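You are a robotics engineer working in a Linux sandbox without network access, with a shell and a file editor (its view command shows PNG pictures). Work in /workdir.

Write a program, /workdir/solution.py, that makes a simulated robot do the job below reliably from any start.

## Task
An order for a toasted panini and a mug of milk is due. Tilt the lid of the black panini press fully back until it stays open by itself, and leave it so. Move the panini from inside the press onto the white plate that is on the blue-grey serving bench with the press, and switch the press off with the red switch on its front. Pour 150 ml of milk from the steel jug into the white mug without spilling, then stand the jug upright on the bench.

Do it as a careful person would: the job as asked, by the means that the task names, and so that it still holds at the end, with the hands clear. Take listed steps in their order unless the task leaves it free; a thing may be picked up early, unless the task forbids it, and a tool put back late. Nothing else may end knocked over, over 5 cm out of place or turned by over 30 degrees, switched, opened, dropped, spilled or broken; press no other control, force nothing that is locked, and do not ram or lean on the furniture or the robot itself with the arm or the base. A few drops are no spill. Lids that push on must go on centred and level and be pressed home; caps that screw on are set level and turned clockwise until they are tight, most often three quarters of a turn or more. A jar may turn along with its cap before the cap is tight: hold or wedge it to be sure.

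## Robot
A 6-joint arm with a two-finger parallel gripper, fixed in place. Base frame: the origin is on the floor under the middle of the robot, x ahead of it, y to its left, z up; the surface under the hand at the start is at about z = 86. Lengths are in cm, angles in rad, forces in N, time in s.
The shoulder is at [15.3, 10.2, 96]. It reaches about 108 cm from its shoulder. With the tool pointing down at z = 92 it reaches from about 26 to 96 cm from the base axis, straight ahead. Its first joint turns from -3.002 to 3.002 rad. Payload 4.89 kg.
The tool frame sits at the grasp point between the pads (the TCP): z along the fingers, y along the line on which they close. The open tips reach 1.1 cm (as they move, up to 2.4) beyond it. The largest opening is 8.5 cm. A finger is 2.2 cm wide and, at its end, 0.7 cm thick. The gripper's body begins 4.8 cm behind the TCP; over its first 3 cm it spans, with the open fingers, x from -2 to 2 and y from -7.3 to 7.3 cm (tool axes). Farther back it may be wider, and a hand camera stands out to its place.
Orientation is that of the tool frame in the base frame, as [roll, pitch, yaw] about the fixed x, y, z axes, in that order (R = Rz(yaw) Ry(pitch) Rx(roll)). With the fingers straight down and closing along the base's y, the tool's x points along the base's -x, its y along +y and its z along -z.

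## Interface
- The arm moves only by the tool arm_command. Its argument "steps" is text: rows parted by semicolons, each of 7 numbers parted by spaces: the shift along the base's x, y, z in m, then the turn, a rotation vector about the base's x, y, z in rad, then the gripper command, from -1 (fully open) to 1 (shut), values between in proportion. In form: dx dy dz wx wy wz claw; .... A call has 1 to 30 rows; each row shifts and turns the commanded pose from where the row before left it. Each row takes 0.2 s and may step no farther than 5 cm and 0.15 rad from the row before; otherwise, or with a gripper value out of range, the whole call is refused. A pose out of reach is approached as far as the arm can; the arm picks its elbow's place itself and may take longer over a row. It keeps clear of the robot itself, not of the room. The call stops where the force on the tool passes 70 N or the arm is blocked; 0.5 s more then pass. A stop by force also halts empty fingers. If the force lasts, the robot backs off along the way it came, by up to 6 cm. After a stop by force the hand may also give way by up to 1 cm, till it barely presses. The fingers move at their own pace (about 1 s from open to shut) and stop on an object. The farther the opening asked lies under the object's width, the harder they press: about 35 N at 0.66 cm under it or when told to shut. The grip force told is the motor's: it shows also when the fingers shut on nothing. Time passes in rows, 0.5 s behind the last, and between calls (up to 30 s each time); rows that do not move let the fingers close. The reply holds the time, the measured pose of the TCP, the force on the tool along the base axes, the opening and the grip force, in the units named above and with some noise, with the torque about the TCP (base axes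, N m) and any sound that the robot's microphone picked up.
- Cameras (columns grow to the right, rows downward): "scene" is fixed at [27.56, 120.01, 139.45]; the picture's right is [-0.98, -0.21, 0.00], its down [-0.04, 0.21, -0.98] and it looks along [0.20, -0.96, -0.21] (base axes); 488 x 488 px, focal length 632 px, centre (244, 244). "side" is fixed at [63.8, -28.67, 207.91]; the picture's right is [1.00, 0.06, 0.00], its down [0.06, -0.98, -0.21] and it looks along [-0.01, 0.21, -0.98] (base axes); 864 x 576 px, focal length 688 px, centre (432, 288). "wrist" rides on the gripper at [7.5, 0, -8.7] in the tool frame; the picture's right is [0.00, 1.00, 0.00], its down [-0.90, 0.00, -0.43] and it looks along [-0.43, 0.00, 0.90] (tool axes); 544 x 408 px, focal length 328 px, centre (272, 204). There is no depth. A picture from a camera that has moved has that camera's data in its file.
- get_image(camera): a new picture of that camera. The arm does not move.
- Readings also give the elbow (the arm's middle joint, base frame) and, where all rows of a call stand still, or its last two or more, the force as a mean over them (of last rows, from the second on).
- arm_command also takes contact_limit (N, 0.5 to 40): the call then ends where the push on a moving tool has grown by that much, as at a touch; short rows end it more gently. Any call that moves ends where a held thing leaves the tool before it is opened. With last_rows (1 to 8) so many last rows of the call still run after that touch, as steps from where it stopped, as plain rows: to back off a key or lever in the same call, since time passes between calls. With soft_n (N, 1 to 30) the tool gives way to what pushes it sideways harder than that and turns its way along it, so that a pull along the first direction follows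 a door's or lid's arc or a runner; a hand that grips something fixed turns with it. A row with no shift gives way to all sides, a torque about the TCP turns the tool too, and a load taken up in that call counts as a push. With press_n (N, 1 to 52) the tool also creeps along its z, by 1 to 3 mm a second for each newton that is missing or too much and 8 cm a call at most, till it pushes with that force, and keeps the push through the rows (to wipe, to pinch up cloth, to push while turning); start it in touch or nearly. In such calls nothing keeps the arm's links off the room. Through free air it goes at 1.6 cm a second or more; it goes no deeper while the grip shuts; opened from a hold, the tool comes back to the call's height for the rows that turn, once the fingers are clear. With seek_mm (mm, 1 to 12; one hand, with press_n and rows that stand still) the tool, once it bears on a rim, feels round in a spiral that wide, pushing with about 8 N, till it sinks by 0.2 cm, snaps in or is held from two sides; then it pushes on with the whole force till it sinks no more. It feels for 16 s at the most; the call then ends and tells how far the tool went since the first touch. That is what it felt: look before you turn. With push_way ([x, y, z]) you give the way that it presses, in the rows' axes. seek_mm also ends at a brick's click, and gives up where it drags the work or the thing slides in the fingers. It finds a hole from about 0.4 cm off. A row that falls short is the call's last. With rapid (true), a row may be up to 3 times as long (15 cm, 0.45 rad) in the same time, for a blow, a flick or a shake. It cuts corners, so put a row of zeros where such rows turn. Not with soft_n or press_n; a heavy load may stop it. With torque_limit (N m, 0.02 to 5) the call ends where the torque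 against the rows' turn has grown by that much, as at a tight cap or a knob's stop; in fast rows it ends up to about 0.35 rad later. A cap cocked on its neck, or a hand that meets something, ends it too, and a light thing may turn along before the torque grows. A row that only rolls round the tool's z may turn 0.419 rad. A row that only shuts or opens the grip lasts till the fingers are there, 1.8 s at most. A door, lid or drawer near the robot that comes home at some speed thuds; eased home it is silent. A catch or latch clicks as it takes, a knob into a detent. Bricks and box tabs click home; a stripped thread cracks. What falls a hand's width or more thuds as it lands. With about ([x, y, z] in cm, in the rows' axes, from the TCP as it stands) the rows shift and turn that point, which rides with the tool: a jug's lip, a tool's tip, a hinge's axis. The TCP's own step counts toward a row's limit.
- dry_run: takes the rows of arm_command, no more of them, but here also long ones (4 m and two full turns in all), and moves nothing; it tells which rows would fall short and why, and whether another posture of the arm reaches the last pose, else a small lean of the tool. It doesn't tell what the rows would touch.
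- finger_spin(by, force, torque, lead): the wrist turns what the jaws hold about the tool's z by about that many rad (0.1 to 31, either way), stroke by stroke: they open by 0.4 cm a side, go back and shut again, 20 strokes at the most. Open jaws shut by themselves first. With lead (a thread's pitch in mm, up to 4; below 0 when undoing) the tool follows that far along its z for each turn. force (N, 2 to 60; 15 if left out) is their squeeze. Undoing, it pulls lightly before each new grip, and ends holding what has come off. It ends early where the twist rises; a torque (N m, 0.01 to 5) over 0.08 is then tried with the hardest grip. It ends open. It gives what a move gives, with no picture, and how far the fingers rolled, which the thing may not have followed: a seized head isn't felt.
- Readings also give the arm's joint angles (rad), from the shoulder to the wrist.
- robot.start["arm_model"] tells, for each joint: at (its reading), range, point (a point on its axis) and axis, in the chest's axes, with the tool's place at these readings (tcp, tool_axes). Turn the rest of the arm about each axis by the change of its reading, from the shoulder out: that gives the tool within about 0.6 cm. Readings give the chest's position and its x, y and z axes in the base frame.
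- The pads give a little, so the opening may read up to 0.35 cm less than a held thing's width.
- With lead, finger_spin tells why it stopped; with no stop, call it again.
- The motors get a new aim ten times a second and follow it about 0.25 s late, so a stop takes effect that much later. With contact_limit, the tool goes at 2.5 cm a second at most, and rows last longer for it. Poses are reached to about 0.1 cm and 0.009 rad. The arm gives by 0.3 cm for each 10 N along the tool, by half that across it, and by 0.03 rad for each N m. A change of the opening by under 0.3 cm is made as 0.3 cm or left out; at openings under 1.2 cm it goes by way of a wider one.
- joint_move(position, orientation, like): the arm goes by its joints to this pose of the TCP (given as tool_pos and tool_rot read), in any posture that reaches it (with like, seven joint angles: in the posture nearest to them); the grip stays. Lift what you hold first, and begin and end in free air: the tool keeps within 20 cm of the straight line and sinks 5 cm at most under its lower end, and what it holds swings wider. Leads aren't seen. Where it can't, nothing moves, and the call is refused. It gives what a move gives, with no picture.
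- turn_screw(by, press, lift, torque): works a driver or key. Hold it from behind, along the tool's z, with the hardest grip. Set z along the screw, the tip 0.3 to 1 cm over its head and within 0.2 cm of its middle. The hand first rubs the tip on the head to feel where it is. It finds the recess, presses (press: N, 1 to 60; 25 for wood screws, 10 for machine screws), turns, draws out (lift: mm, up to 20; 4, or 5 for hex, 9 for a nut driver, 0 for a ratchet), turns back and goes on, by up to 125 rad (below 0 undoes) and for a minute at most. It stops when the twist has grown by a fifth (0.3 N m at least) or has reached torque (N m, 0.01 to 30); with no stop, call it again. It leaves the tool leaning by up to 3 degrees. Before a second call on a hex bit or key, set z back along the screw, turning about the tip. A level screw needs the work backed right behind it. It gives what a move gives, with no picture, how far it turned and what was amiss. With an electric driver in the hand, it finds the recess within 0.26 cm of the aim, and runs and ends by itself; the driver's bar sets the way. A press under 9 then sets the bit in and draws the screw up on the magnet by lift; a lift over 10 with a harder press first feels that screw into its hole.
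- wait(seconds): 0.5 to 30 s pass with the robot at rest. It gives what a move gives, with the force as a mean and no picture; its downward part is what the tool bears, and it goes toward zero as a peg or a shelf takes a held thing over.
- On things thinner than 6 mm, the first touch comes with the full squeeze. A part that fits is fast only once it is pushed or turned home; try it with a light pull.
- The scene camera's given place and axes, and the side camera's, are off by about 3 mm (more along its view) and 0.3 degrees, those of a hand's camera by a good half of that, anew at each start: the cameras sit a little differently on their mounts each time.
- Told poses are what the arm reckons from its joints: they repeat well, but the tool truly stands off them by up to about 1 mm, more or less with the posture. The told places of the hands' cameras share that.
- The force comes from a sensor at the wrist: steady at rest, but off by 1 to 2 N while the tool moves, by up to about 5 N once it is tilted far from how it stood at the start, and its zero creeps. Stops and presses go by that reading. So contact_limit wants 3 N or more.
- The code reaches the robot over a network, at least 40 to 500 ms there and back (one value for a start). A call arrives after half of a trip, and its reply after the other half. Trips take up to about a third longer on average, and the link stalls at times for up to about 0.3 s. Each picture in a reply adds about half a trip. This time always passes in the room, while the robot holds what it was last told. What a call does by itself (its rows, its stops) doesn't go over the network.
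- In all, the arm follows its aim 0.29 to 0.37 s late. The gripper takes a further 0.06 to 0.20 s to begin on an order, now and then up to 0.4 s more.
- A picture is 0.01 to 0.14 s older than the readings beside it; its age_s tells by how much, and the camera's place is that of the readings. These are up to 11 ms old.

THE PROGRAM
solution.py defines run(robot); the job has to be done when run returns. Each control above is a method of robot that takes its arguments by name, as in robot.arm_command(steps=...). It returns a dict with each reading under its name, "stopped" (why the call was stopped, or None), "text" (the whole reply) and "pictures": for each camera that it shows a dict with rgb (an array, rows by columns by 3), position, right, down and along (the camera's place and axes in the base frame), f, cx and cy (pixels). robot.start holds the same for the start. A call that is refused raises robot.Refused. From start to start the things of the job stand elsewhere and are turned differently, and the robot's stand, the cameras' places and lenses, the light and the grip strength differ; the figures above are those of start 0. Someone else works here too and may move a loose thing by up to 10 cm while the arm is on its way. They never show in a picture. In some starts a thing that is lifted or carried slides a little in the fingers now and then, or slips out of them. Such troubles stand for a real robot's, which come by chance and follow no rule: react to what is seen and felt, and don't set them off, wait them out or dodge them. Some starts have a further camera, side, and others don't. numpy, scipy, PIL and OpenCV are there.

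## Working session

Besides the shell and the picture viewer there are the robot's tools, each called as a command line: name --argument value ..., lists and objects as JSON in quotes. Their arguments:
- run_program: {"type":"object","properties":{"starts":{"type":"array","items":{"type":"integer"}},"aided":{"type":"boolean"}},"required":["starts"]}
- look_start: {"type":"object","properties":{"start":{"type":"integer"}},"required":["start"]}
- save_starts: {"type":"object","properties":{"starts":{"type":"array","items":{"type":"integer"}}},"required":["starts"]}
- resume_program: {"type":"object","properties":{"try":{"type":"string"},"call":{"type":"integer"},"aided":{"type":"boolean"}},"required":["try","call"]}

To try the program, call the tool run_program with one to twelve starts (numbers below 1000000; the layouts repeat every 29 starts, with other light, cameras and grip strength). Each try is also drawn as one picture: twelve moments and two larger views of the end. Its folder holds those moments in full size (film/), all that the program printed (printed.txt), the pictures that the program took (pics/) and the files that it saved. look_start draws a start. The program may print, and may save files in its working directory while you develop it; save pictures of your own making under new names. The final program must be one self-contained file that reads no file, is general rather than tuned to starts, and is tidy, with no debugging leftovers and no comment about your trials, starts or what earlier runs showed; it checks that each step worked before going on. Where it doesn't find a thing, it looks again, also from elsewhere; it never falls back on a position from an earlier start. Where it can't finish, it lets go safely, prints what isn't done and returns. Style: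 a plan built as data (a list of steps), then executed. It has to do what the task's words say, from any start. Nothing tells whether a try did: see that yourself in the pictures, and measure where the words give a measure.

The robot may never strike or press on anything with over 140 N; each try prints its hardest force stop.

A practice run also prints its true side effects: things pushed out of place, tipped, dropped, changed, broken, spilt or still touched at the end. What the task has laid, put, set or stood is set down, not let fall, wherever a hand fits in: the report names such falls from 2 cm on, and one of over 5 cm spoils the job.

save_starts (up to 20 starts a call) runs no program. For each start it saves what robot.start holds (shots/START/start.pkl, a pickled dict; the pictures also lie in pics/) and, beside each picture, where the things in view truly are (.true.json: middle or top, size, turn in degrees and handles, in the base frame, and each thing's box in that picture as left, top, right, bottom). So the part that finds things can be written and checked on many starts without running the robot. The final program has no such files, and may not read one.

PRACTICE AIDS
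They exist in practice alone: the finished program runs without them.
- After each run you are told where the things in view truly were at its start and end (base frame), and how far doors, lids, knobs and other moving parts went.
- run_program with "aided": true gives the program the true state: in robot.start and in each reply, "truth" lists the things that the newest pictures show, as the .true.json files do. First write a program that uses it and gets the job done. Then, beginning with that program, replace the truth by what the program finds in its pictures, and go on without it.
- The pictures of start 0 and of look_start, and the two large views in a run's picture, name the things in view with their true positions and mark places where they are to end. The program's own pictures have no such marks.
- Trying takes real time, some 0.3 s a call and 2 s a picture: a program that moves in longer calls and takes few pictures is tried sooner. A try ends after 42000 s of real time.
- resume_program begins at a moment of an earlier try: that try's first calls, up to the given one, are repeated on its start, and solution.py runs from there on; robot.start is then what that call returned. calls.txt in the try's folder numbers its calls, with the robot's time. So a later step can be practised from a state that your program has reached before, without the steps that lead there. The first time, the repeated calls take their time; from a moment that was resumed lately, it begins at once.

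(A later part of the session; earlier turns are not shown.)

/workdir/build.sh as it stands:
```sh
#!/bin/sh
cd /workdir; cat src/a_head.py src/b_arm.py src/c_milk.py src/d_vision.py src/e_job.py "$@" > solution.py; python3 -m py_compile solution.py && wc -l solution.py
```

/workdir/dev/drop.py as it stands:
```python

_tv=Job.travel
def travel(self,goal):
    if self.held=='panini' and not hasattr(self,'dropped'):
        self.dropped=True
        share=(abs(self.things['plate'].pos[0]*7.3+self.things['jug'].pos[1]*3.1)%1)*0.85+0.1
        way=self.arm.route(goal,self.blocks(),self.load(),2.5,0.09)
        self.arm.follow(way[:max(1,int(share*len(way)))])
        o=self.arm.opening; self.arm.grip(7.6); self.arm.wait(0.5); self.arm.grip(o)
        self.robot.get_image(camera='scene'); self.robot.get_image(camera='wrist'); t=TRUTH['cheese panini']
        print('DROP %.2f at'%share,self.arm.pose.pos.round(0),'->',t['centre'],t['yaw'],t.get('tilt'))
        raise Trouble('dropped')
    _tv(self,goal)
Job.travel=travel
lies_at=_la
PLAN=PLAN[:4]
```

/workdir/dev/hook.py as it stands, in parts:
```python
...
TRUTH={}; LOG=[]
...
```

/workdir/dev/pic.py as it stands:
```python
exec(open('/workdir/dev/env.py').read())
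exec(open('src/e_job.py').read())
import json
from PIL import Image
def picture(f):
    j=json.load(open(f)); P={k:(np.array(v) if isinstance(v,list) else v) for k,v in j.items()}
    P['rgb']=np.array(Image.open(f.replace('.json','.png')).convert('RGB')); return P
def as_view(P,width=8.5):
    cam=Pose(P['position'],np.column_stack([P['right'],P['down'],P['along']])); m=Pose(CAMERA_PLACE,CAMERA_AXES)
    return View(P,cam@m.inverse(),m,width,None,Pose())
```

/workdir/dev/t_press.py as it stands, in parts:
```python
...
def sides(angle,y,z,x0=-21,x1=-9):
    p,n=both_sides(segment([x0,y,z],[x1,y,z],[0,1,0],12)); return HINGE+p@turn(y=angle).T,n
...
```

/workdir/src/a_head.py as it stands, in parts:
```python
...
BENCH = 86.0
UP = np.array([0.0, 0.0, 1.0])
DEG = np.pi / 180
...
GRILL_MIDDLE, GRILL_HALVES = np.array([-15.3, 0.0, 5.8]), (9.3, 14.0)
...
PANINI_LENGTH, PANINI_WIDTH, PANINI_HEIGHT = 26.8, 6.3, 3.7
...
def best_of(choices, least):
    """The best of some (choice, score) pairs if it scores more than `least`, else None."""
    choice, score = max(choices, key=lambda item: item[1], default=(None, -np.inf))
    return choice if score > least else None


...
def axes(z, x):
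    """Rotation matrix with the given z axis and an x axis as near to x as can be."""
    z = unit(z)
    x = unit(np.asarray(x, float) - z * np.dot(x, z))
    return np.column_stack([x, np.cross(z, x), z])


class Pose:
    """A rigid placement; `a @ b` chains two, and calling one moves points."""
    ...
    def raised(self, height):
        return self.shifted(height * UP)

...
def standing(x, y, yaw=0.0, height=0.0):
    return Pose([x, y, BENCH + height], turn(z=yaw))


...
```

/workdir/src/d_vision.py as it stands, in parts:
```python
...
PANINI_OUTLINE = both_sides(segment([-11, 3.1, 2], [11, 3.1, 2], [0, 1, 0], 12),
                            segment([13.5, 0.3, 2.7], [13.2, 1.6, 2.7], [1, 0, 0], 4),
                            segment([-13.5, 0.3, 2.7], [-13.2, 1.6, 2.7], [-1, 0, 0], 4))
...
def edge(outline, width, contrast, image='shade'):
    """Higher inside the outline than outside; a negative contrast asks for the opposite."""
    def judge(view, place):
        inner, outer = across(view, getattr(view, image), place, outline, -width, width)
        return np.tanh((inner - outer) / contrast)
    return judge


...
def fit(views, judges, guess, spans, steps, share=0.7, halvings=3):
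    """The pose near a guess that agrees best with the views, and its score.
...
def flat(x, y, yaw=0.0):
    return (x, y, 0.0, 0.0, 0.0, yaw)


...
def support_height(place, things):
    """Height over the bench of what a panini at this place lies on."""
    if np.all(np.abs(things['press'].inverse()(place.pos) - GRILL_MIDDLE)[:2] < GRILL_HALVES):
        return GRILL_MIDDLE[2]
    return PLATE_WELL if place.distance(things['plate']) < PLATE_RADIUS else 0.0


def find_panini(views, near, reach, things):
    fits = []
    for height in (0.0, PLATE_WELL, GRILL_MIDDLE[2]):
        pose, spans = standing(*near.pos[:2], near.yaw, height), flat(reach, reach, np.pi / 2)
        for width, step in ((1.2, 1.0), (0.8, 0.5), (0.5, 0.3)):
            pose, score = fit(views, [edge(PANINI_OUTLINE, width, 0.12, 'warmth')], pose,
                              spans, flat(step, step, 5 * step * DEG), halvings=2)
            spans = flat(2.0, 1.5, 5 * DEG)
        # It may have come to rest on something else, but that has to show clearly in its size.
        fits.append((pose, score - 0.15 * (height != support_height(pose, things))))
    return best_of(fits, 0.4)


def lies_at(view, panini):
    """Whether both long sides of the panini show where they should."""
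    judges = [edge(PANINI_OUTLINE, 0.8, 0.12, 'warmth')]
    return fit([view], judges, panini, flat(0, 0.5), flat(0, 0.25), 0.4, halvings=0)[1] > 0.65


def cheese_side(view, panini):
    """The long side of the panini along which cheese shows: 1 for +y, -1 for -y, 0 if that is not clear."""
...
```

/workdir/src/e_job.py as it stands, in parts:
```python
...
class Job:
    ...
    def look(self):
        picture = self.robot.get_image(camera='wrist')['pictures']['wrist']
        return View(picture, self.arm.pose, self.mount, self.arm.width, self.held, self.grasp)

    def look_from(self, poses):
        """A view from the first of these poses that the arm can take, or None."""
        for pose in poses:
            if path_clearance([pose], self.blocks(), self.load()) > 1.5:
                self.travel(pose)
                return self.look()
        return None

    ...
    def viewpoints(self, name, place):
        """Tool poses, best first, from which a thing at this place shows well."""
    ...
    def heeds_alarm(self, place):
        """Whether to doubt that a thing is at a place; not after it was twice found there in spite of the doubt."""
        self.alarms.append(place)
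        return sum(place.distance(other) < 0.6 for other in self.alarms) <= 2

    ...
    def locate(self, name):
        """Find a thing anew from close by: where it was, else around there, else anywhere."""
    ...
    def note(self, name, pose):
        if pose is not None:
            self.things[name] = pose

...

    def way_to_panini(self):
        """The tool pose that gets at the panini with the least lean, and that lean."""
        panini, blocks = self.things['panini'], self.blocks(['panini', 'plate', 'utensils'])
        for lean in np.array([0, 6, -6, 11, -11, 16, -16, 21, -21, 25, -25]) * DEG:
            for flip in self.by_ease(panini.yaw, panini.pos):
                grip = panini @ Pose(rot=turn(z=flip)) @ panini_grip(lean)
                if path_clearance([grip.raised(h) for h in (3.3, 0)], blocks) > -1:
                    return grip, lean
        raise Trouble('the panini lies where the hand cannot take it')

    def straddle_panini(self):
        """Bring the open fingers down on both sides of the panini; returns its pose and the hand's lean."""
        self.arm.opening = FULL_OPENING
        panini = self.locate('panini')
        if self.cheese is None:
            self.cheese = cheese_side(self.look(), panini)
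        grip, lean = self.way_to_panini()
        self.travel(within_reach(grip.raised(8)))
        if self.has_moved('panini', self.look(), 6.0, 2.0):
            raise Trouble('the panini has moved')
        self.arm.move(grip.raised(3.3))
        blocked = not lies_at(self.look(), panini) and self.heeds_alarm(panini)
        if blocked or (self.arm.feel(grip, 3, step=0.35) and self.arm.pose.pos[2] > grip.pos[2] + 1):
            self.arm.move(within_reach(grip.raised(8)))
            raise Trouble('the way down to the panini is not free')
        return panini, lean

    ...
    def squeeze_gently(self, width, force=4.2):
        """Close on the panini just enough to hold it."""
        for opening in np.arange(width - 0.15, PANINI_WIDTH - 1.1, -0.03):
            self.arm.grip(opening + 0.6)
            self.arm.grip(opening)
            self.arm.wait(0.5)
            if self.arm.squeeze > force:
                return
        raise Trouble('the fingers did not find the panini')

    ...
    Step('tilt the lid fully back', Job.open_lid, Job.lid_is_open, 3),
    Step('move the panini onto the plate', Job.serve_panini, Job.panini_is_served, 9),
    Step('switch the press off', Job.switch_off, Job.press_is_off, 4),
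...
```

View /workdir/view/a.png

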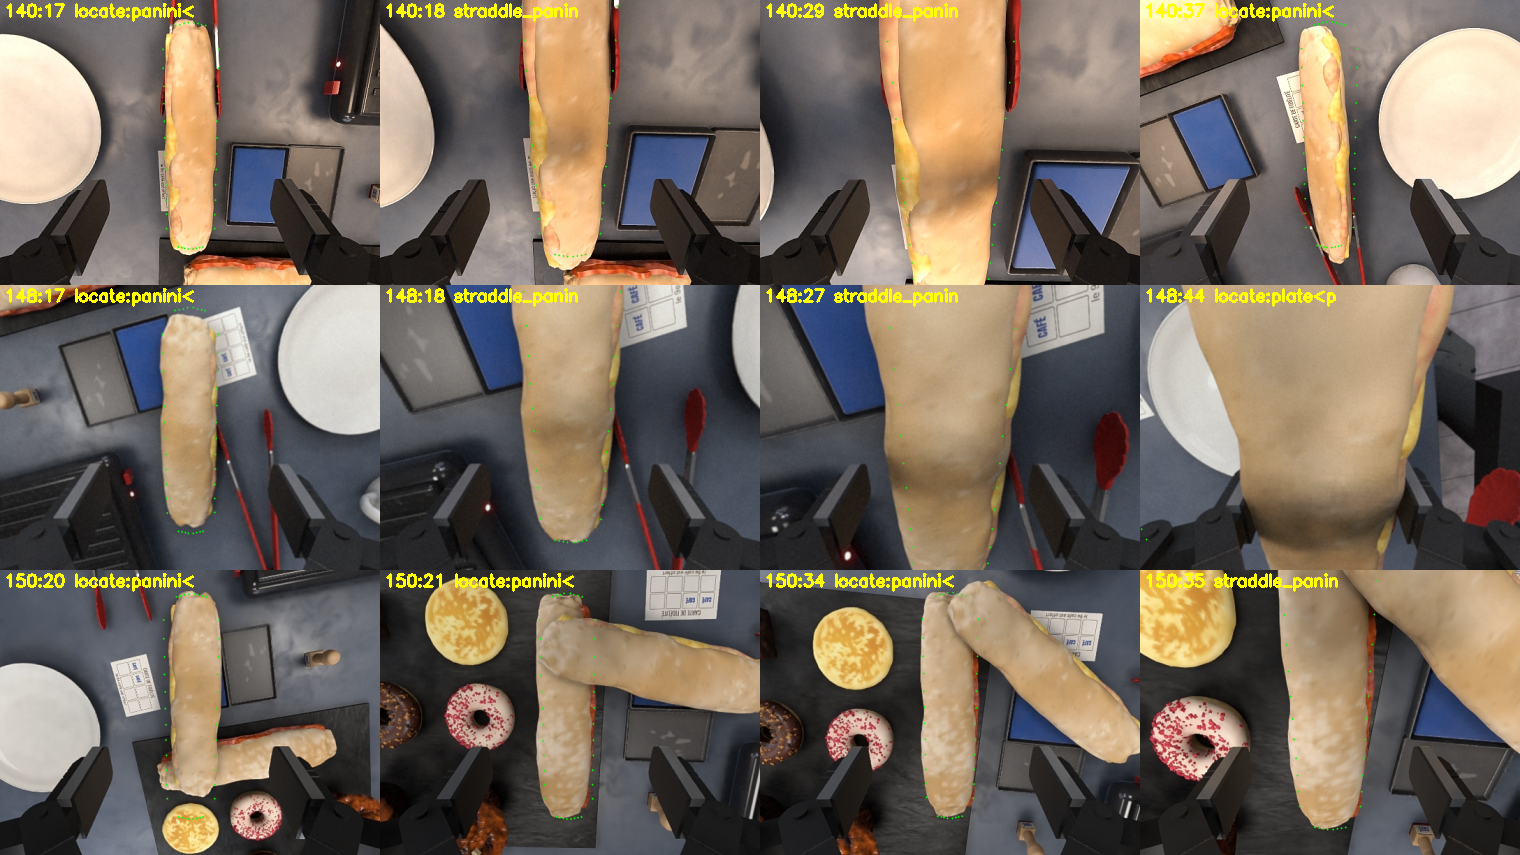

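```bash
cd /workdir && python3 - <<'EOF'
def edit(p,pairs):
    s=open(p).read()
    for a,b in pairs:
        assert s.count(a)==1,a
        s=s.replace(a,b)
    open(p,'w').write(s)
edit('src/d_vision.py',[
("flat(reach, reach, np.pi / 2)","flat(reach, reach, 50 * DEG)"),
('''def lies_at(view, panini):
''','''def fallen_panini(views, near):
    """The pose, but for its roll, of a panini that may rest on other things, from views of both its sides."""
    outline = (PANINI_OUTLINE[0] - PANINI_HEIGHT / 2 * UP, PANINI_OUTLINE[1])
    middle = standing(*near.pos[:2], near.yaw, 3 + PANINI_HEIGHT / 2)
    steps = np.array([1.0, 0.5, 1.0, 35 * DEG, 4 * DEG, 3 * DEG])
    for width, counts, finer in ((0.8, (3, 3, 3, 1, 3, 1), 1.0), (0.45, (2, 1, 2, 1, 2, 1), 0.5)):
        middle, score = fit(views, [edge(outline, width, 0.12, 'warmth')], middle,
                            finer * steps * counts, finer * steps, halvings=2)
    length = middle.rot[:, 0]
    middle = Pose(middle.pos, axes(UP - length[2] * length, length))
    panini = middle @ Pose(-PANINI_HEIGHT / 2 * UP)
    return best_of([(panini.raised(max(0.0, BENCH - panini.pos[2])), score)], 0.5)


def lies_at(view, panini):
'''),
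])
edit('src/e_job.py',[
('''    def way_to_panini(self):
''','''    def size_up_panini(self):
        """Locate the panini; off the grill, also see how high and how steeply it rests."""
        panini = self.locate('panini')
        if self.cheese is None:
            self.cheese = cheese_side(self.look(), panini)
        if support_height(panini, self.things) < GRILL_MIDDLE[2]:
            views = [self.look_from(self.viewpoints('panini', panini([0, side, 0]))) for side in (8, -8)]
            self.note('panini', fallen_panini(views, panini) if all(views) else None)
        return self.things['panini']

    def way_to_panini(self):
'''),
("""        panini = self.locate('panini')
        if self.cheese is None:
            self.cheese = cheese_side(self.look(), panini)
        grip, lean""","""        panini = self.size_up_panini()
        grip, lean"""),
('''        """Close on the panini just enough to hold it."""
        for opening in np.arange(width - 0.15, PANINI_WIDTH - 1.1, -0.03):
''','''        """Close on the panini just enough to hold it; one that has rolled on its side is much narrower."""
        for opening in width + 0.85 - np.geomspace(1, 3.8, 45):
'''),
])
EOF
cat > dev/t_fall.py <<'EOF'
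exec(open('/workdir/dev/pic.py').read())
V={n:as_view(picture('runs/050_start178/pics/%03d_wrist.json'%n)) for n in (71,74,76,78,81,83,91,94)}
for pair in ((71,76),(71,94),(83,76),(81,94)):
    t=time.time(); r=fallen_panini([V[n] for n in pair],standing(86.7,-21.2,95*DEG)); print(pair,r and (r.pos.round(1),round(np.arcsin(r.rot[2,0])/DEG),round(r.yaw/DEG)),round(time.time()-t,1))
EOF
python3 dev/t_fall.py; python3 -c "
import numpy as np; o=6.3+0.85-np.geomspace(1,3.8,45); print(o[:6].round(3),o[-3:].round(2))"
cat >> dev/drop.py <<'EOF'
_fp=fallen_panini
def fallen_panini(views,near):
    r=_fp(views,near); t=TRUTH['cheese panini']; print('fallen',r and (r([0,0,1.85]).round(1),round(np.arcsin(r.rot[2,0])/DEG)),'true',t['centre'],t.get('tilt')); return r
EOF
./build.sh dev/hook.py dev/drop.py
```

```text
(71, 76) (array([ 86.7, -20.9,  92.2]), 2, 96) 0.3
(71, 94) (array([ 86.8, -21.6,  91.9]), 4, 95) 0.2
(83, 76) (array([ 86.8, -20.8,  92.9]), 1, 96) 0.3
(81, 94) (array([ 86.9, -21.1,  93.1]), -7, 96) 0.2
[6.15  6.119 6.087 6.055 6.021 5.986] [3.57 3.46 3.35]
1681 solution.py
```

```bash
cd /workdir && sed -i 's/place.distance(other) < 0.6 for other/place.distance(other) < 1.0 for other/; s/Job.panini_is_served, 9)/Job.panini_is_served, 12)/' src/e_job.py && sed -i 's/^    share=.*//; s/        share=(abs.*/        share=(abs(round(self.things["plate"].pos[0])*0.373+round(self.things["jug"].pos[1])*0.611)%1)*0.5+0.35/' dev/drop.py && ./build.sh dev/hook.py dev/drop.py
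```

```text
1681 solution.py
```

run_program --starts '[140,144,148,150,151,152,153,154,155,156]' --aided true

```text
start 140: the program ran to its end; ended at 577 s after 480 calls; force stops 0; side effects: cheese panini tipped; mug was pushed out of place; tongs was pushed out of place; picture: runs/054_start140/film.png
truly, at the start (base frame, cm): panini press lid middle [90.4, -2.0, 97.9], turned to 11.5 degrees (shut 0.0, open 100.0); cheese panini middle [88.0, -2.0, 93.6], turned 0.0 degrees; side plate middle [42.2, -18.7, 87.0], turned -50.0 degrees; panini press switch middle [77.9, -13.0, 88.7], turned to 7.0 degrees (shut -7.0, open 7.0); steel milk jug middle [32.0, 23.2, 91.5], turned 73.0 degrees; mug middle [53.2, 5.1, 90.7], turned 108.0 degrees; serving bench top [70.0, -53.3, 86.0], turned -90.0 degrees
truly, at the end (base frame, cm): panini press lid middle [107.8, -2.0, 106.1], turned to 100.0 degrees (shut 0.0, open 100.0); cheese panini middle [44.1, -22.8, 90.3], turned 0.0 degrees; side plate middle [42.2, -18.7, 87.0], turned -51.0 degrees; panini press switch middle [77.9, -13.0, 88.7], turned to 7.0 degrees (shut -7.0, open 7.0); steel milk jug middle [32.0, 23.2, 91.5], turned 73.0 degrees; mug middle [36.7, 4.7, 90.7], turned 61.0 degrees; serving bench top [70.0, -53.3, 86.0], turned -90.0 degrees; tongs middle [44.4, -7.2, 88.8], turned -86.0 degrees; loyalty card middle [61.5, -25.5, 86.0], turned -87.0 degrees
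truly, parts that move: panini press lid turns from 0 (shut) to 100 (open) degrees: 11.5 at the start, 11.5 to 100 on the way, 100 at the end; panini press switch turns from -7 (shut) to 7 (open) degrees: 7 at the start, 7 to 7 on the way, 7 at the end; spray bottle trigger turns from 0 (shut) to 20 (open) degrees: -0 at the start, -0 to -0 on the way, -0 at the end
ded pose is now the measured one [63.48, -18.84, 91.15] [-0.5, -0.5, -3.2] | move the panini onto the plate: a move was stopped: stopped in row 4: the held thing left the tool; the commanded pose is now the measured one | fallen (array([ 63.1, -17.2,  89.7]), -1) true [63.1, -18.6, 88.7] 46 | stop 230.4 stopped in row 1: the held thing left the tool; the commanded pose is now the measured one [63.25, -17.22, 90.78] [-0.6, 1.4, 7.3] |  squeeze_gently 332.9 (4.81, 5.4) | stop 334.1 stopped in row 4: the held thing left the tool; the commanded pose is now the measured one [63.2, -17.25, 92.78] [-0.1, -0.5, 0.2] | move the panini onto the plate: a move was stopped: stopped in row 4: the held thing left the tool; the commanded pose is now the measured one | fallen (array([ 63.4, -16.1,  89.7]), -14) true [63.7, -18.7, 88.7] 45 | move the panini onto the plate: the panini has moved | fallen (array([ 63.6, -18.8,  88.4]), -1) true [63.7, -18.7, 88.7] 45 | move the panini onto the plate: the panini has moved | fallen (array([ 63.3, -15.9,  89.2]), -1) true [63.7, -18.7, 88.7] 45 | move the panini onto the plate: the panini has moved | fallen (array([ 63.1, -15.1,  89.1]), -10) true [63.7, -18.7, 88.7] 45 |  squeeze_gently 399.6 (6.99, 29.9) | stop 408.8 stopped in row 6: the held thing left the tool; the commanded pose is now the measured one [41.86, -18.81, 93.33] [-0.6, -0.2, 0.3] | move the panini onto the plate: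 a move was stopped: stopped in row 6: the held thing left the tool; the commanded pose is now the measured one | fallen (array([ 43.9, -20.9,  91.5]), -11) true [43.8, -22.8, 90.3] 45 | move the panini onto the plate: the panini has moved | fallen (array([ 43.9, -21.3,  91.3]), -7) true [43.8, -22.8, 90.3] 45 | move the panini onto the plate: the panini has moved | fallen (array([ 43.6, -22.2,  90. ]), -9) true [43.8, -22.8, 90.3] 45 | move the panini onto the plate: the panini has moved | fallen (array([ 43.7, -22.2,  90. ]), -9) true [43.8, -22.8, 90.3] 45 | move the panini onto the plate: the panini has moved | fallen (array([ 44.2, -22.4,  92. ]), 2) true [43.8, -22.8, 90.3] 45 |  squeeze_gently 566.3 (5.24, 5.5) | stop 567.3 stopped in row 3: the held thing left the tool; the commanded pose is now the measured one [44.08, -22.38, 94.25] [-0.6, 0.2, 0.6] | move the panini onto the plate: a move was stopped: stopped in row 3: the held thing left the tool; the commanded pose is now the measured one | NOT DONE: move the panini onto the plate | DONE 3

start 144: the program ran to its end; ended at 199 s after 102 calls; force stops 0; side effects: none; picture: runs/054_start144/film.png
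truly, at the start (base frame, cm): panini press lid middle [90.4, -7.0, 97.9], turned to 11.5 degrees (shut 0.0, open 100.0); cheese panini middle [88.0, -7.0, 93.6], turned 0.0 degrees; side plate middle [37.5, -30.8, 87.0], turned -6.0 degrees; panini press switch middle [77.9, -18.0, 88.7], turned to 7.0 degrees (shut -7.0, open 7.0); steel milk jug middle [48.0, 21.7, 91.5], turned -39.0 degrees; mug middle [42.8, 5.5, 90.7], turned -135.0 degrees; serving bench top [70.0, -58.3, 86.0], turned -90.0 degrees
truly, at the end (base frame, cm): panini press lid middle [107.8, -7.0, 106.1], turned to 100.0 degrees (shut 0.0, open 100.0); cheese panini middle [37.9, -29.8, 89.7], turned -19.0 degrees; side plate middle [37.5, -30.8, 87.0], turned -6.0 degrees; panini press switch middle [77.9, -18.0, 88.7], turned to 7.0 degrees (shut -7.0, open 7.0); steel milk jug middle [48.0, 21.7, 91.5], turned -39.0 degrees; mug middle [42.8, 5.5, 90.7], turned -135.0 degrees; loyalty card middle [61.5, -30.5, 86.0], turned -87.0 degrees; tongs middle [64.0, -8.6, 87.5], turned -90.0 degrees; ink pad middle [75.0, -30.6, 86.8], turned -90.0 degrees; pancake middle [65.5, -55.5, 87.0]; ham panini middle [76.5, -44.3, 88.1]
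truly, parts that move: panini press lid turns from 0 (shut) to 100 (open) degrees: 11.5 at the start, 11.5 to 100 on the way, 100 at the end; panini press switch turns from -7 (shut) to 7 (open) degrees: 7 at the start, 7 to 7 on the way, 7 at the end; spray bottle trigger turns from 0 (shut) to 20 (open) degrees: -0 at the start, -0 to -0 on the way, -0 at the end
 squeeze_gently 98.7 (6.23, 5.6) | heard thud 106.0 | DROP 0.46 at [ 67. -27. 103.] -> [69.5, -27.5, 89.4] -20.0 0 | move the panini onto the plate: dropped | fallen (array([ 68.9, -28.5,  89.8]), 4) true [69.5, -27.5, 89.4] 0 |  squeeze_gently 171.1 (6.23, 5.4) | The mug holds about 0 ml. | DONE 4

start 148: the program ran to its end; ended at 250 s after 180 calls; force stops 0; side effects: none; picture: runs/054_start148/film.png
truly, at the start (base frame, cm): panini press lid middle [90.4, -12.0, 97.9], turned to 11.5 degrees (shut 0.0, open 100.0); cheese panini middle [88.0, -12.0, 93.6], turned 0.0 degrees; side plate middle [46.4, -30.6, 87.0], turned 1.0 degrees; panini press switch middle [77.9, -23.0, 88.7], turned to 7.0 degrees (shut -7.0, open 7.0); steel milk jug middle [52.0, 28.7, 91.5], turned -95.0 degrees; mug middle [44.9, -10.0, 90.7], turned -23.0 degrees; serving bench top [70.0, -63.3, 86.0], turned -90.0 degrees
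truly, at the end (base frame, cm): panini press lid middle [107.8, -12.0, 106.1], turned to 100.0 degrees (shut 0.0, open 100.0); cheese panini middle [48.1, -31.3, 89.7], turned -1.0 degrees; side plate middle [46.4, -30.6, 87.0], turned 1.0 degrees; steel milk jug middle [52.0, 28.7, 91.5], turned -95.0 degrees; mug middle [44.9, -10.0, 90.7], turned -23.0 degrees; serving bench top [70.0, -63.3, 86.0], turned -90.0 degrees; loyalty card middle [61.7, -35.7, 86.0], turned -86.0 degrees; tongs middle [63.9, -13.6, 87.5], turned -90.0 degrees; ink pad middle [75.0, -35.5, 86.8], turned -90.0 degrees; ham panini middle [76.5, -49.3, 88.1]; pancake middle [65.5, -60.5, 87.0]; raspberry doughnut middle [76.5, -58.9, 87.9]; rubber stamp middle [88.0, -36.0, 88.8], turned -90.0 degrees
truly, parts that move: panini press lid turns from 0 (shut) to 100 (open) degrees: 11.5 at the start, 11.5 to 100 on the way, 100 at the end; panini press switch turns from -7 (shut) to 7 (open) degrees: 7 at the start, 7 to 7 on the way, 7 at the end; spray bottle trigger turns from 0 (shut) to 20 (open) degrees: -0 at the start, -0 to -0 on the way, -0 at the end
 squeeze_gently 85.7 (6.24, 5.9) | heard thud 91.9 | DROP 0.59 at [ 65. -29. 103.] -> [62.0, -29.2, 88.7] -2.0 44 | move the panini onto the plate: dropped | fallen (array([ 62.3, -28.7,  88.1]), -8) true [62.0, -29.2, 88.7] 44 |  squeeze_gently 228.9 (5.01, 5.0) | The mug holds about 0 ml. | DONE 4

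start 150: the program ran to its end; ended at 371 s after 271 calls; force stops 0; side effects: none; picture: runs/054_start150/film.png
truly, at the start (base frame, cm): panini press lid middle [90.4, -2.0, 97.9], turned to 11.5 degrees (shut 0.0, open 100.0); cheese panini middle [88.0, -2.0, 93.6], turned 0.0 degrees; side plate middle [45.4, -29.3, 87.0], turned -12.0 degrees; panini press switch middle [77.9, -13.0, 88.7], turned to 7.0 degrees (shut -7.0, open 7.0); steel milk jug middle [45.4, 33.4, 91.5], turned 27.0 degrees; mug middle [33.3, 12.7, 90.7], turned -146.0 degrees; serving bench top [70.0, -53.3, 86.0], turned -90.0 degrees
truly, at the end (base frame, cm): panini press lid middle [107.8, -2.0, 106.1], turned to 100.0 degrees (shut 0.0, open 100.0); cheese panini middle [45.6, -29.5, 89.7], turned -5.0 degrees; side plate middle [45.4, -29.3, 87.0], turned -12.0 degrees; panini press switch middle [77.9, -13.0, 88.7], turned to 7.0 degrees (shut -7.0, open 7.0); steel milk jug middle [45.4, 33.4, 91.5], turned 27.0 degrees; mug middle [33.3, 12.7, 90.7], turned -146.0 degrees; serving bench top [70.0, -53.3, 86.0], turned -90.0 degrees; loyalty card middle [61.5, -25.5, 86.0], turned -87.0 degrees; ink pad middle [75.1, -25.5, 86.8], turned -89.0 degrees; pancake middle [65.5, -50.5, 87.0]; tongs middle [63.9, -3.6, 87.5], turned -90.0 degrees; ham panini middle [76.5, -39.3, 88.1]; raspberry doughnut middle [76.5, -48.9, 87.9]; walnut brownie middle [65.0, -62.7, 87.9]
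truly, parts that move: panini press lid turns from 0 (shut) to 100 (open) degrees: 11.5 at the start, 11.5 to 100 on the way, 100 at the end; panini press switch turns from -7 (shut) to 7 (open) degrees: 7 at the start, 7 to 7 on the way, 7 at the end
stop 72.8 stopped in row 1: the held thing left the tool; the commanded pose is now the measured one [87.9, -2.02, 94.06] [-0.1, 0.1, 0.7] |  squeeze_gently 78.5 (6.28, 4.8) | DROP 0.51 at [ 70. -23. 102.] -> [70.2, -23.0, 89.5] 7.0 1 | move the panini onto the plate: dropped | fallen (array([ 70.6, -23.4,  91.8]), -9) true [70.2, -23.0, 89.5] 1 | move the panini onto the plate: the panini has moved | fallen (array([ 70.9, -23.2,  93.1]), -15) true [70.2, -23.0, 89.5] 1 | move the panini onto the plate: the panini has moved | fallen (array([ 71. , -23.3,  93.3]), -13) true [70.2, -23.0, 89.5] 1 | move the panini onto the plate: the fingers did not find the panini | fallen (array([ 70.1, -22.9,  89.9]), -5) true [70.3, -22.9, 89.4] 0 | move the panini onto the plate: the panini has moved | fallen (array([ 70.1, -22.8,  89.9]), -5) true [70.3, -22.9, 89.4] 0 |  squeeze_gently 349.9 (6.32, 6.5) | The mug holds about 0 ml. | DONE 4

start 151: the program ran to its end; ended at 175 s after 109 calls; force stops 0; side effects: none; picture: runs/054_start151/film.png
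truly, at the start (base frame, cm): panini press lid middle [90.4, -2.0, 97.9], turned to 11.5 degrees (shut 0.0, open 100.0); cheese panini middle [88.0, -2.0, 93.6], turned 0.0 degrees; side plate middle [40.6, -28.9, 87.0], turned 129.0 degrees; panini press switch middle [77.9, -13.0, 88.7], turned to 7.0 degrees (shut -7.0, open 7.0); steel milk jug middle [41.1, 22.7, 91.5], turned -93.0 degrees; mug middle [40.7, -8.4, 90.7], turned 168.0 degrees; serving bench top [70.0, -53.3, 86.0], turned -90.0 degrees
truly, at the end (base frame, cm): panini press lid middle [107.8, -2.0, 106.1], turned to 100.0 degrees (shut 0.0, open 100.0); cheese panini middle [40.7, -28.6, 89.7], turned 126.0 degrees; side plate middle [40.7, -28.8, 87.0], turned 129.0 degrees; steel milk jug middle [41.1, 22.7, 91.5], turned -93.0 degrees; mug middle [40.7, -8.4, 90.7], turned 168.0 degrees; serving bench top [70.0, -53.3, 86.0], turned -90.0 degrees; loyalty card middle [62.9, -24.7, 86.0], turned -82.0 degrees; pancake middle [65.5, -50.5, 87.0]; ink pad middle [75.0, -25.5, 86.8], turned -90.0 degrees; tongs middle [64.0, -3.6, 87.5], turned -90.0 degrees; ham panini middle [76.5, -39.3, 88.1]
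truly, parts that move: panini press lid turns from 0 (shut) to 100 (open) degrees: 11.5 at the start, 11.5 to 100 on the way, 100 at the end; panini press switch turns from -7 (shut) to 7 (open) degrees: 7 at the start, 7 to 7 on the way, 7 at the end; spray bottle trigger turns from 0 (shut) to 20 (open) degrees: -0 at the start, -0 to -0 on the way, -0 at the end
move the panini onto the plate: the panini has moved | lean 6 [95.2 -0.8 94.5] |  squeeze_gently 103.4 (6.33, 7.0) | DROP 0.83 at [ 51. -31. 104.] -> [52.9, -29.4, 89.4] 110.0 10 | move the panini onto the plate: dropped | fallen (array([ 53.3, -29.4,  89.6]), 10) true [52.9, -29.4, 89.4] 10 |  squeeze_gently 156.3 (6.27, 5.6) | The mug holds about 0 ml. | DONE 4

start 152: the program ran to its end; ended at 747 s after 633 calls; force stops 0; side effects: none; picture: runs/054_start152/film.png
truly, at the start (base frame, cm): panini press lid middle [90.4, -7.0, 97.9], turned to 11.5 degrees (shut 0.0, open 100.0); cheese panini middle [88.0, -7.0, 93.6], turned 0.0 degrees; side plate middle [38.6, -29.6, 87.0], turned 15.0 degrees; panini press switch middle [77.9, -18.0, 88.7], turned to 7.0 degrees (shut -7.0, open 7.0); steel milk jug middle [33.1, 18.7, 91.5], turned 113.0 degrees; mug middle [36.8, -4.3, 90.7], turned -151.0 degrees; serving bench top [70.0, -58.3, 86.0], turned -90.0 degrees
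truly, at the end (base frame, cm): panini press lid middle [107.8, -7.0, 106.1], turned to 100.0 degrees (shut 0.0, open 100.0); cheese panini middle [40.6, -29.9, 89.7], turned -14.0 degrees; side plate middle [42.1, -30.0, 87.0], turned 9.0 degrees; panini press switch middle [77.9, -18.0, 88.7], turned to 7.0 degrees (shut -7.0, open 7.0); steel milk jug middle [33.1, 18.7, 91.5], turned 113.0 degrees; mug middle [36.8, -4.3, 90.7], turned -151.0 degrees; serving bench top [70.0, -58.3, 86.0], turned -90.0 degrees; loyalty card middle [61.5, -30.5, 86.0], turned -87.0 degrees; tongs middle [64.0, -8.6, 87.5], turned -90.0 degrees; ink pad middle [75.0, -30.5, 86.8], turned -90.0 degrees; pancake middle [65.5, -55.5, 87.0]; ham panini middle [76.5, -44.3, 88.1]
truly, parts that move: panini press lid turns from 0 (shut) to 100 (open) degrees: 11.5 at the start, 11.5 to 100 on the way, 100 at the end; panini press switch turns from -7 (shut) to 7 (open) degrees: 7 at the start, 7 to 7 on the way, 7 at the end; spray bottle trigger turns from 0 (shut) to 20 (open) degrees: -0 at the start, -0 to -0 on the way, -0 at the end
 squeeze_gently 74.3 (6.24, 5.8) | heard thud 82.1 | DROP 0.82 at [ 49. -31. 103.] -> [51.4, -31.7, 88.5] -20.0 35 | move the panini onto the plate: dropped | fallen (array([ 51.2, -31.9,  88.5]), 1) true [51.4, -31.7, 88.5] 35 |  squeeze_gently 164.1 (5.64, 4.3) | move the panini onto the plate: the panini slipped from the fingers | fallen (array([ 51.5, -32.1,  88.7]), 0) true [51.7, -31.9, 88.8] 49 |  squeeze_gently 252.1 (5.64, 4.3) | move the panini onto the plate: the panini slipped from the fingers | fallen (array([ 51.7, -32.4,  88.7]), -1) true [51.8, -32.2, 88.8] 49 |  squeeze_gently 328.9 (5.72, 4.4) | move the panini onto the plate: the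 panini slipped from the fingers | fallen (array([ 52.1, -32.5,  88.6]), -1) true [52.2, -32.4, 88.8] 49 |  squeeze_gently 421.4 (5.53, 4.4) | move the panini onto the plate: the panini slipped from the fingers | fallen (array([ 52.4, -32.6,  88.9]), 0) true [52.5, -32.4, 88.8] 51 |  squeeze_gently 507.1 (5.56, 4.8) | move the panini onto the plate: the panini slipped from the fingers | fallen (array([ 52.6, -32.6,  88.7]), -1) true [52.7, -32.5, 88.8] 51 | move the panini onto the plate: the panini has moved | fallen (array([ 52.6, -32.6,  88.6]), -1) true [52.7, -32.5, 88.8] 51 |  squeeze_gently 614.6 (5.53, 4.4) | move the panini onto the plate: the panini slipped from the fingers | fallen (array([ 53.1, -32.8,  88.5]), 0) true [53.2, -32.7, 88.6] 43 |  squeeze_gently 728.4 (5.01, 4.9) | The mug holds about 0 ml. | DONE 4

start 153: the program ran to its end; ended at 152 s after 101 calls; force stops 0; side effects: none; picture: runs/054_start153/film.png
truly, at the start (base frame, cm): panini press lid middle [85.4, -12.0, 97.9], turned to 11.5 degrees (shut 0.0, open 100.0); cheese panini middle [83.0, -12.0, 93.6], turned 0.0 degrees; side plate middle [31.1, -36.8, 87.0], turned -84.0 degrees; panini press switch middle [72.9, -23.0, 88.7], turned to 7.0 degrees (shut -7.0, open 7.0); steel milk jug middle [40.7, 4.0, 91.5], turned 59.0 degrees; mug middle [30.4, -16.9, 90.7], turned -79.0 degrees; serving bench top [65.0, -63.3, 86.0], turned -90.0 degrees
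truly, at the end (base frame, cm): panini press lid middle [102.8, -12.0, 106.1], turned to 100.0 degrees (shut 0.0, open 100.0); cheese panini middle [31.0, -36.7, 89.7], turned 107.0 degrees; side plate middle [31.1, -36.7, 87.0], turned -86.0 degrees; panini press switch middle [72.9, -23.0, 88.7], turned to 7.0 degrees (shut -7.0, open 7.0); steel milk jug middle [40.7, 4.0, 91.5], turned 59.0 degrees; mug middle [30.4, -16.9, 90.7], turned -79.0 degrees; serving bench top [65.0, -63.3, 86.0], turned -90.0 degrees; loyalty card middle [56.5, -35.5, 86.0], turned -87.0 degrees; tongs middle [59.0, -13.6, 87.5], turned -90.0 degrees; ink pad middle [70.0, -35.5, 86.8], turned -90.0 degrees; pancake middle [60.5, -60.5, 87.0]
truly, parts that move: panini press lid turns from 0 (shut) to 100 (open) degrees: 11.5 at the start, 11.5 to 100 on the way, 100 at the end; panini press switch turns from -7 (shut) to 7 (open) degrees: 7 at the start, 7 to 7 on the way, 7 at the end; spray bottle trigger turns from 0 (shut) to 20 (open) degrees: -0 at the start, -0 to -0 on the way, -0 at the end
 squeeze_gently 76.6 (6.24, 7.2) | heard thud 89.4 | DROP 0.74 at [ 45. -38. 103.] -> [46.0, -38.7, 87.8] 152.0 0 | move the panini onto the plate: dropped | fallen (array([ 46. , -38.8,  87.8]), -1) true [46.0, -38.7, 87.8] 0 |  squeeze_gently 131.4 (6.24, 5.0) | The mug holds about 0 ml. | DONE 4

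start 154: the program ran to its end; ended at 166 s after 110 calls; force stops 0; side effects: none; picture: runs/054_start154/film.png
truly, at the start (base frame, cm): panini press lid middle [90.4, -7.0, 97.9], turned to 11.5 degrees (shut 0.0, open 100.0); cheese panini middle [88.0, -7.0, 93.6], turned 0.0 degrees; side plate middle [41.0, -32.5, 87.0], turned -97.0 degrees; panini press switch middle [77.9, -18.0, 88.7], turned to 7.0 degrees (shut -7.0, open 7.0); steel milk jug middle [40.6, 10.4, 91.5], turned -81.0 degrees; mug middle [35.6, -11.1, 90.7], turned -56.0 degrees; serving bench top [70.0, -58.3, 86.0], turned -90.0 degrees
truly, at the end (base frame, cm): panini press lid middle [107.8, -7.0, 106.1], turned to 100.0 degrees (shut 0.0, open 100.0); cheese panini middle [41.2, -32.3, 89.7], turned -30.0 degrees; side plate middle [41.0, -32.5, 87.0], turned -97.0 degrees; panini press switch middle [77.9, -18.0, 88.7], turned to 7.0 degrees (shut -7.0, open 7.0); steel milk jug middle [40.6, 10.4, 91.5], turned -81.0 degrees; mug middle [35.6, -11.1, 90.7], turned -56.0 degrees; serving bench top [70.0, -58.3, 86.0], turned -90.0 degrees; loyalty card middle [61.2, -30.5, 86.0], turned -90.0 degrees; ink pad middle [75.0, -30.5, 86.8], turned -90.0 degrees; tongs middle [63.3, -8.6, 87.5], turned -94.0 degrees; pancake middle [65.5, -55.5, 87.0]; ham panini middle [76.5, -44.3, 88.1]
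truly, parts that move: panini press lid turns from 0 (shut) to 100 (open) degrees: 11.5 at the start, 11.5 to 100 on the way, 100 at the end; panini press switch turns from -7 (shut) to 7 (open) degrees: 7 at the start, 7 to 7 on the way, 7 at the end; spray bottle trigger turns from 0 (shut) to 20 (open) degrees: -0 at the start, -0 to -0 on the way, -0 at the end
 squeeze_gently 80.5 (6.24, 7.5) | heard thud 88.0 | DROP 0.66 at [ 60. -31. 103.] -> [59.1, -31.1, 87.9] -19.0 0 | move the panini onto the plate: dropped | fallen (array([ 58.9, -31.5,  88. ]), 3) true [59.1, -31.1, 87.9] 0 |  squeeze_gently 117.7 (6.32, 7.8) | stop 119.9 stopped in row 4: the held thing left the tool; the commanded pose is now the measured one [58.82, -31.49, 91.43] [-0.4, 0.2, -0.4] | move the panini onto the plate: a move was stopped: stopped in row 4: the held thing left the tool; the commanded pose is now the measured one | fallen (array([ 58.5, -31.5,  88.1]), 3) true [58.8, -31.2, 87.9] 0 |  squeeze_gently 147.1 (6.36, 5.2) | stop 148.6 stopped in row 4: the held thing left the tool; the commanded pose is now the measured one [58.46, -31.52, 91.48] [0.1, 0.2, -2.6] | move the panini onto the plate: a move was stopped: stopped in row 4: the held thing left the tool; the commanded pose is now the measured one | The mug holds about 0 ml. | DONE 4

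start 155: the program ran to its end; ended at 511 s after 385 calls; force stops 0; side effects: cheese panini was dropped, not set down; picture: runs/054_start155/film.png
truly, at the start (base frame, cm): panini press lid middle [90.4, -12.0, 97.9], turned to 11.5 degrees (shut 0.0, open 100.0); cheese panini middle [88.0, -12.0, 93.6], turned 0.0 degrees; side plate middle [46.1, -38.7, 87.0], turned 106.0 degrees; panini press switch middle [77.9, -23.0, 88.7], turned to 7.0 degrees (shut -7.0, open 7.0); steel milk jug middle [42.0, 13.9, 91.5], turned 156.0 degrees; mug middle [43.8, -16.6, 90.7], turned -57.0 degrees; serving bench top [70.0, -63.3, 86.0], turned -90.0 degrees
truly, at the end (base frame, cm): panini press lid middle [107.9, -12.0, 106.1], turned to 100.0 degrees (shut 0.0, open 100.0); cheese panini middle [75.4, -27.7, 88.9], turned 11.0 degrees; side plate middle [46.1, -38.7, 87.0], turned 106.0 degrees; steel milk jug middle [42.0, 13.9, 91.5], turned 156.0 degrees; mug middle [43.8, -16.6, 90.7], turned -57.0 degrees; serving bench top [70.0, -63.3, 86.0], turned -90.0 degrees; tongs middle [64.0, -13.6, 87.5], turned -90.0 degrees; paper napkin middle [67.1, 20.8, 86.4], its own corners [[59.5, 29.2, 86.4], [58.7, 13.2, 86.4], [74.7, 12.4, 86.4], [75.5, 28.4, 86.4]], 100% lying open; paper napkin middle [67.7, 20.8, 86.2], its own corners [[60.0, 29.1, 86.2], [59.4, 13.1, 86.2], [75.4, 12.5, 86.2], [76.0, 28.5, 86.2]], 100% lying open; paper napkin middle [67.4, 21.2, 86.3], its own corners [[59.3, 29.0, 86.3], [59.5, 13.0, 86.3], [75.5, 13.3, 86.3], [75.3, 29.3, 86.3]], 100% lying open; paper napkin middle [68.0, 21.2, 86.2], its own corners [[59.7, 28.9, 86.2], [60.3, 12.9, 86.2], [76.3, 13.5, 86.2], [75.7, 29.5, 86.2]], 100% lying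 open; napkin tray middle [68.0, 21.0, 87.1], turned -90.0 degrees
truly, parts that move: panini press lid turns from 0 (shut) to 100 (open) degrees: 11.5 at the start, 11.5 to 100 on the way, 100 at the end; panini press switch turns from -7 (shut) to 7 (open) degrees: 7 at the start, 7 to 7 on the way, 7 at the end; spray bottle trigger turns from 0 (shut) to 20 (open) degrees: -0 at the start, -0 to -0 on the way, -0 at the end
 squeeze_gently 84.2 (6.25, 5.6) | heard thud 89.7 | DROP 0.40 at [ 75. -28. 101.] -> [74.8, -27.5, 89.1] 5.0 11 | move the panini onto the plate: dropped | fallen (array([ 74.7, -27.7,  89.2]), -6) true [74.8, -27.5, 89.1] 11 | lean 25 [ 73.9 -27.6  90.9] |  squeeze_gently 220.5 (5.2, 4.6) | stop 221.6 stopped in row 3: the held thing left the tool; the commanded pose is now the measured one [73.84, -27.5, 92.62] [-1.3, 0.8, -1.8] | move the panini onto the plate: a move was stopped: stopped in row 3: the held thing left the tool; the commanded pose is now the measured one | fallen (array([ 75.1, -27.7,  89.1]), -4) true [75.1, -27.5, 89.0] 25 | move the panini onto the plate: the panini lies where the hand cannot take it | fallen (array([ 75.1, -27.7,  89.1]), -3) true [75.1, -27.5, 89.0] 25 | move the panini onto the plate: the panini lies where the hand cannot take it | fallen (array([ 75.1, -27.8,  89. ]), -3) true [75.1, -27.5, 89.0] 25 | move the panini onto the plate: the panini lies where the hand cannot take it | fallen (array([ 75.1, -27.8,  89. ]), -3) true [75.1, -27.5, 89.0] 25 | move the panini onto the plate: the panini lies where the hand cannot take it | fallen (array([ 75.1, -27.7,  89.1]), -3) true [75.1, -27.5, 89.0] 25 | move the panini onto the plate: the panini lies where the hand cannot take it | fallen (array([ 74.8,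 -27.5,  90.8]), -15) true [75.1, -27.5, 89.0] 25 | lean 16 [ 74.3 -27.2  92.1] | move the panini onto the plate: the fingers did not find the panini | fallen (array([ 75.4, -27.9,  89. ]), -3) true [75.4, -27.7, 88.9] 18 | move the panini onto the plate: the panini lies where the hand cannot take it | fallen (array([ 75.4, -27.9,  89. ]), -3) true [75.4, -27.7, 88.9] 18 | move the panini onto the plate: the panini lies where the hand cannot take it | fallen (array([ 75.4, -27.9,  89. ]), -3) true [75.4, -27.7, 88.9] 18 | move the panini onto the plate: the panini lies where the hand cannot take it | fallen (array([ 75.4, -27.9,  89. ]), -3) true [75.4, -27.7, 88.9] 18 | move the panini onto the plate: the panini lies where the hand cannot take it | NOT DONE: move the panini onto the plate | DONE 3

start 156: the program ran to its end; ended at 986 s after 845 calls; force stops 0; side effects: cheese panini tipped; cheese panini was dropped, not set down; picture: runs/054_start156/film.png
truly, at the start (base frame, cm): panini press lid middle [90.4, -12.0, 97.9], turned to 11.5 degrees (shut 0.0, open 100.0); cheese panini middle [88.0, -12.0, 93.6], turned 0.0 degrees; side plate middle [38.7, -32.9, 87.0], turned -1.0 degrees; panini press switch middle [77.9, -23.0, 88.7], turned to 7.0 degrees (shut -7.0, open 7.0); steel milk jug middle [47.2, 15.5, 91.5], turned -147.0 degrees; mug middle [42.4, -4.4, 90.7], turned -96.0 degrees; serving bench top [70.0, -63.3, 86.0], turned -90.0 degrees
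truly, at the end (base frame, cm): panini press lid middle [107.8, -12.0, 106.1], turned to 100.0 degrees (shut 0.0, open 100.0); cheese panini middle [59.2, -31.9, 88.5], turned 171.0 degrees; side plate middle [38.7, -32.9, 87.0], turned -1.0 degrees; panini press switch middle [77.9, -23.0, 88.7], turned to 7.0 degrees (shut -7.0, open 7.0); steel milk jug middle [47.2, 15.5, 91.5], turned -147.0 degrees; mug middle [42.4, -4.4, 90.7], turned -96.0 degrees; serving bench top [70.0, -63.3, 86.0], turned -90.0 degrees; tongs middle [63.1, -13.7, 87.5], turned -95.0 degrees; paper napkin middle [67.1, 20.8, 86.4], its own corners [[59.5, 29.2, 86.4], [58.7, 13.2, 86.4], [74.7, 12.4, 86.4], [75.5, 28.4, 86.4]], 100% lying open; paper napkin middle [67.7, 20.8, 86.2], its own corners [[60.0, 29.1, 86.2], [59.4, 13.1, 86.2], [75.4, 12.5, 86.2], [76.0, 28.5, 86.2]], 100% lying open; paper napkin middle [67.4, 21.2, 86.3], its own corners [[59.3, 29.0, 86.3], [59.5, 13.0, 86.3], [75.5, 13.3, 86.3], [75.3, 29.3, 86.3]], 100% lying open; paper napkin middle [68.0, 21.2, 86.2], its own corners [[59.7, 28.9, 86.2], [60.3, 12.9, 86.2], [76.3, 13.5, 86.2], [75.7, 29.5, 86.2]], 100% lying open; napkin tray middle [68.0, 21.0, 87.1], turned -90.0 degrees
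truly, parts that move: panini press lid turns from 0 (shut) to 100 (open) degrees: 11.5 at the start, 11.5 to 100 on the way, 100 at the end; panini press switch turns from -7 (shut) to 7 (open) degrees: 7 at the start, 7 to 7 on the way, 7 at the end; spray bottle trigger turns from 0 (shut) to 20 (open) degrees: -0 at the start, -0 to -0 on the way, -0 at the end
move the panini onto the plate: a move was stopped: stopped in row 3: the held thing left the tool; the commanded pose is now the measured one | fallen (array([ 59.6, -31.9,  88.1]), -2) true [59.7, -31.9, 88.5] 142 |  squeeze_gently 731.1 (5.92, 4.4) | stop 732.1 stopped in row 3: the held thing left the tool; the commanded pose is now the measured one [59.56, -31.9, 90.7] [0.3, 1.1, -0.6] | move the panini onto the plate: a move was stopped: stopped in row 3: the held thing left the tool; the commanded pose is now the measured one | fallen (array([ 59.5, -32.3,  88.6]), 3) true [59.5, -31.9, 88.5] 144 | stop 789.5 stopped in row 1: the held thing left the tool; the commanded pose is now the measured one [59.61, -32.29, 89.14] [0.0, 1.7, -0.4] | stop 796.9 stopped in row 1: the held thing left the tool; the commanded pose is now the measured one [59.62, -32.3, 89.17] [0.6, 0.8, 1.4] | stop 804.2 stopped in row 1: the held thing left the tool; the commanded pose is now the measured one [59.66, -32.3, 89.18] [-0.3, 1.5, 1.2] |  squeeze_gently 805.2 (5.77, 5.0) | stop 806.2 stopped in row 3: the held thing left the tool; the commanded pose is now the measured one [59.65, -32.3, 90.9] [0.0, 1.2, -0.7] | move the panini onto the plate: a move was stopped: stopped in row 3: the held thing left the tool; the commanded pose is now the measured one | fallen (array([ 59.5, -31.7,  88.1]), -3) true [59.7, -31.9, 88.5]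 144 |  squeeze_gently 880.4 (5.48, 6.2) | stop 881.5 stopped in row 4: the held thing left the tool; the commanded pose is now the measured one [59.5, -31.66, 90.81] [-0.4, 0.5, -0.1] | move the panini onto the plate: a move was stopped: stopped in row 4: the held thing left the tool; the commanded pose is now the measured one | fallen (array([ 59.2, -31.7,  88.2]), -4) true [59.4, -31.9, 88.6] 140 | stop 956.9 stopped in row 1: the held thing left the tool; the commanded pose is now the measured one [59.27, -31.69, 88.54] [0.8, 0.4, -0.5] | stop 970.6 stopped in row 1: the held thing left the tool; the commanded pose is now the measured one [59.32, -31.66, 88.51] [0.5, 0.7, -0.8] |  squeeze_gently 974.8 (5.51, 7.0) | stop 976.0 stopped in row 4: the held thing left the tool; the commanded pose is now the measured one [59.33, -31.66, 90.79] [-0.7, 1.0, -1.1] | move the panini onto the plate: a move was stopped: stopped in row 4: the held thing left the tool; the commanded pose is now the measured one | NOT DONE: move the panini onto the plate | DONE 3
```

```bash
cd /workdir && python3 - <<'EOF'
import glob,re,os
n=0;tot=0
for f in sorted(glob.glob('runs/0*/printed.txt')):
    r=f.split('/')[1]
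    if int(r[:3]) in (53,54) or int(r[:3])<15: continue
    s=open(f).read()
    if 'panini' not in s and 'DONE' not in s: continue
    tot+=1
    m=re.findall(r'panini onto the plate: (?:a move was stopped: stopped in (row \d+): the held|the panini (slipped))',s)
    if m:
        n+=1
        pos=re.findall(r'stop ([\d.]+) stopped in (row \d+): the held thing left the tool; the commanded pose is now the measured one (\[[^\]]*\])',s)
        print(r,[a or b for a,b in m],[(p[1],p[2]) for p in pos if p[1]!='row 1'][:3])
print(n,tot)
EOF
grep -l -i "dent\|crush\|squash" runs/*/printed.txt | head; sed -n 36,62p runs/050_start186/calls.txt | awk '{printf "%s:%s:%s ", $1,$2,substr($4,1,3)}'
```

```text
024_start9 ['row 8'] [('row 8', '[78.19, -20.41, 100.89]')]
030_start87 ['row 1'] []
031_start126 ['row 21'] [('row 21', '[59.48, -38.82, 102.94]')]
033_start139 ['row 6'] []
034_start157 ['row 9'] []
039_start157 ['row 4'] []
046_start118 ['row 7'] [('row 7', '[84.95, -19.91, 101.13]')]
046_start137 ['row 3', 'row 3', 'row 3', 'slipped', 'row 3'] [('row 3', '[100.89, -7.57, 97.12]'), ('row 3', '[101.25, -7.59, 97.11]'), ('row 3', '[101.51, -7.48, 97.15]')]
050_start178 ['row 9'] []
050_start186 ['row 4', 'row 5'] []
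10 139
36:57.5:get 37:58.7:arm 38:58.7:get 39:61.5:arm 40:62.8:arm 41:63.9:arm 42:64.9:wai 43:66.0:arm 44:67.1:arm 45:68.2:wai 46:69.5:arm 47:70.6:arm 48:71.6:wai 49:72.7:arm 50:73.8:arm 51:74.9:wai 52:76.4:arm 53:82.3:arm 54:83.8:arm 55:83.9:get 56:85.2:arm 57:87.3:wai 58:88.6:arm 59:89.9:arm 60:91.2:arm 61:94.5:arm 62:94.6:get 
```

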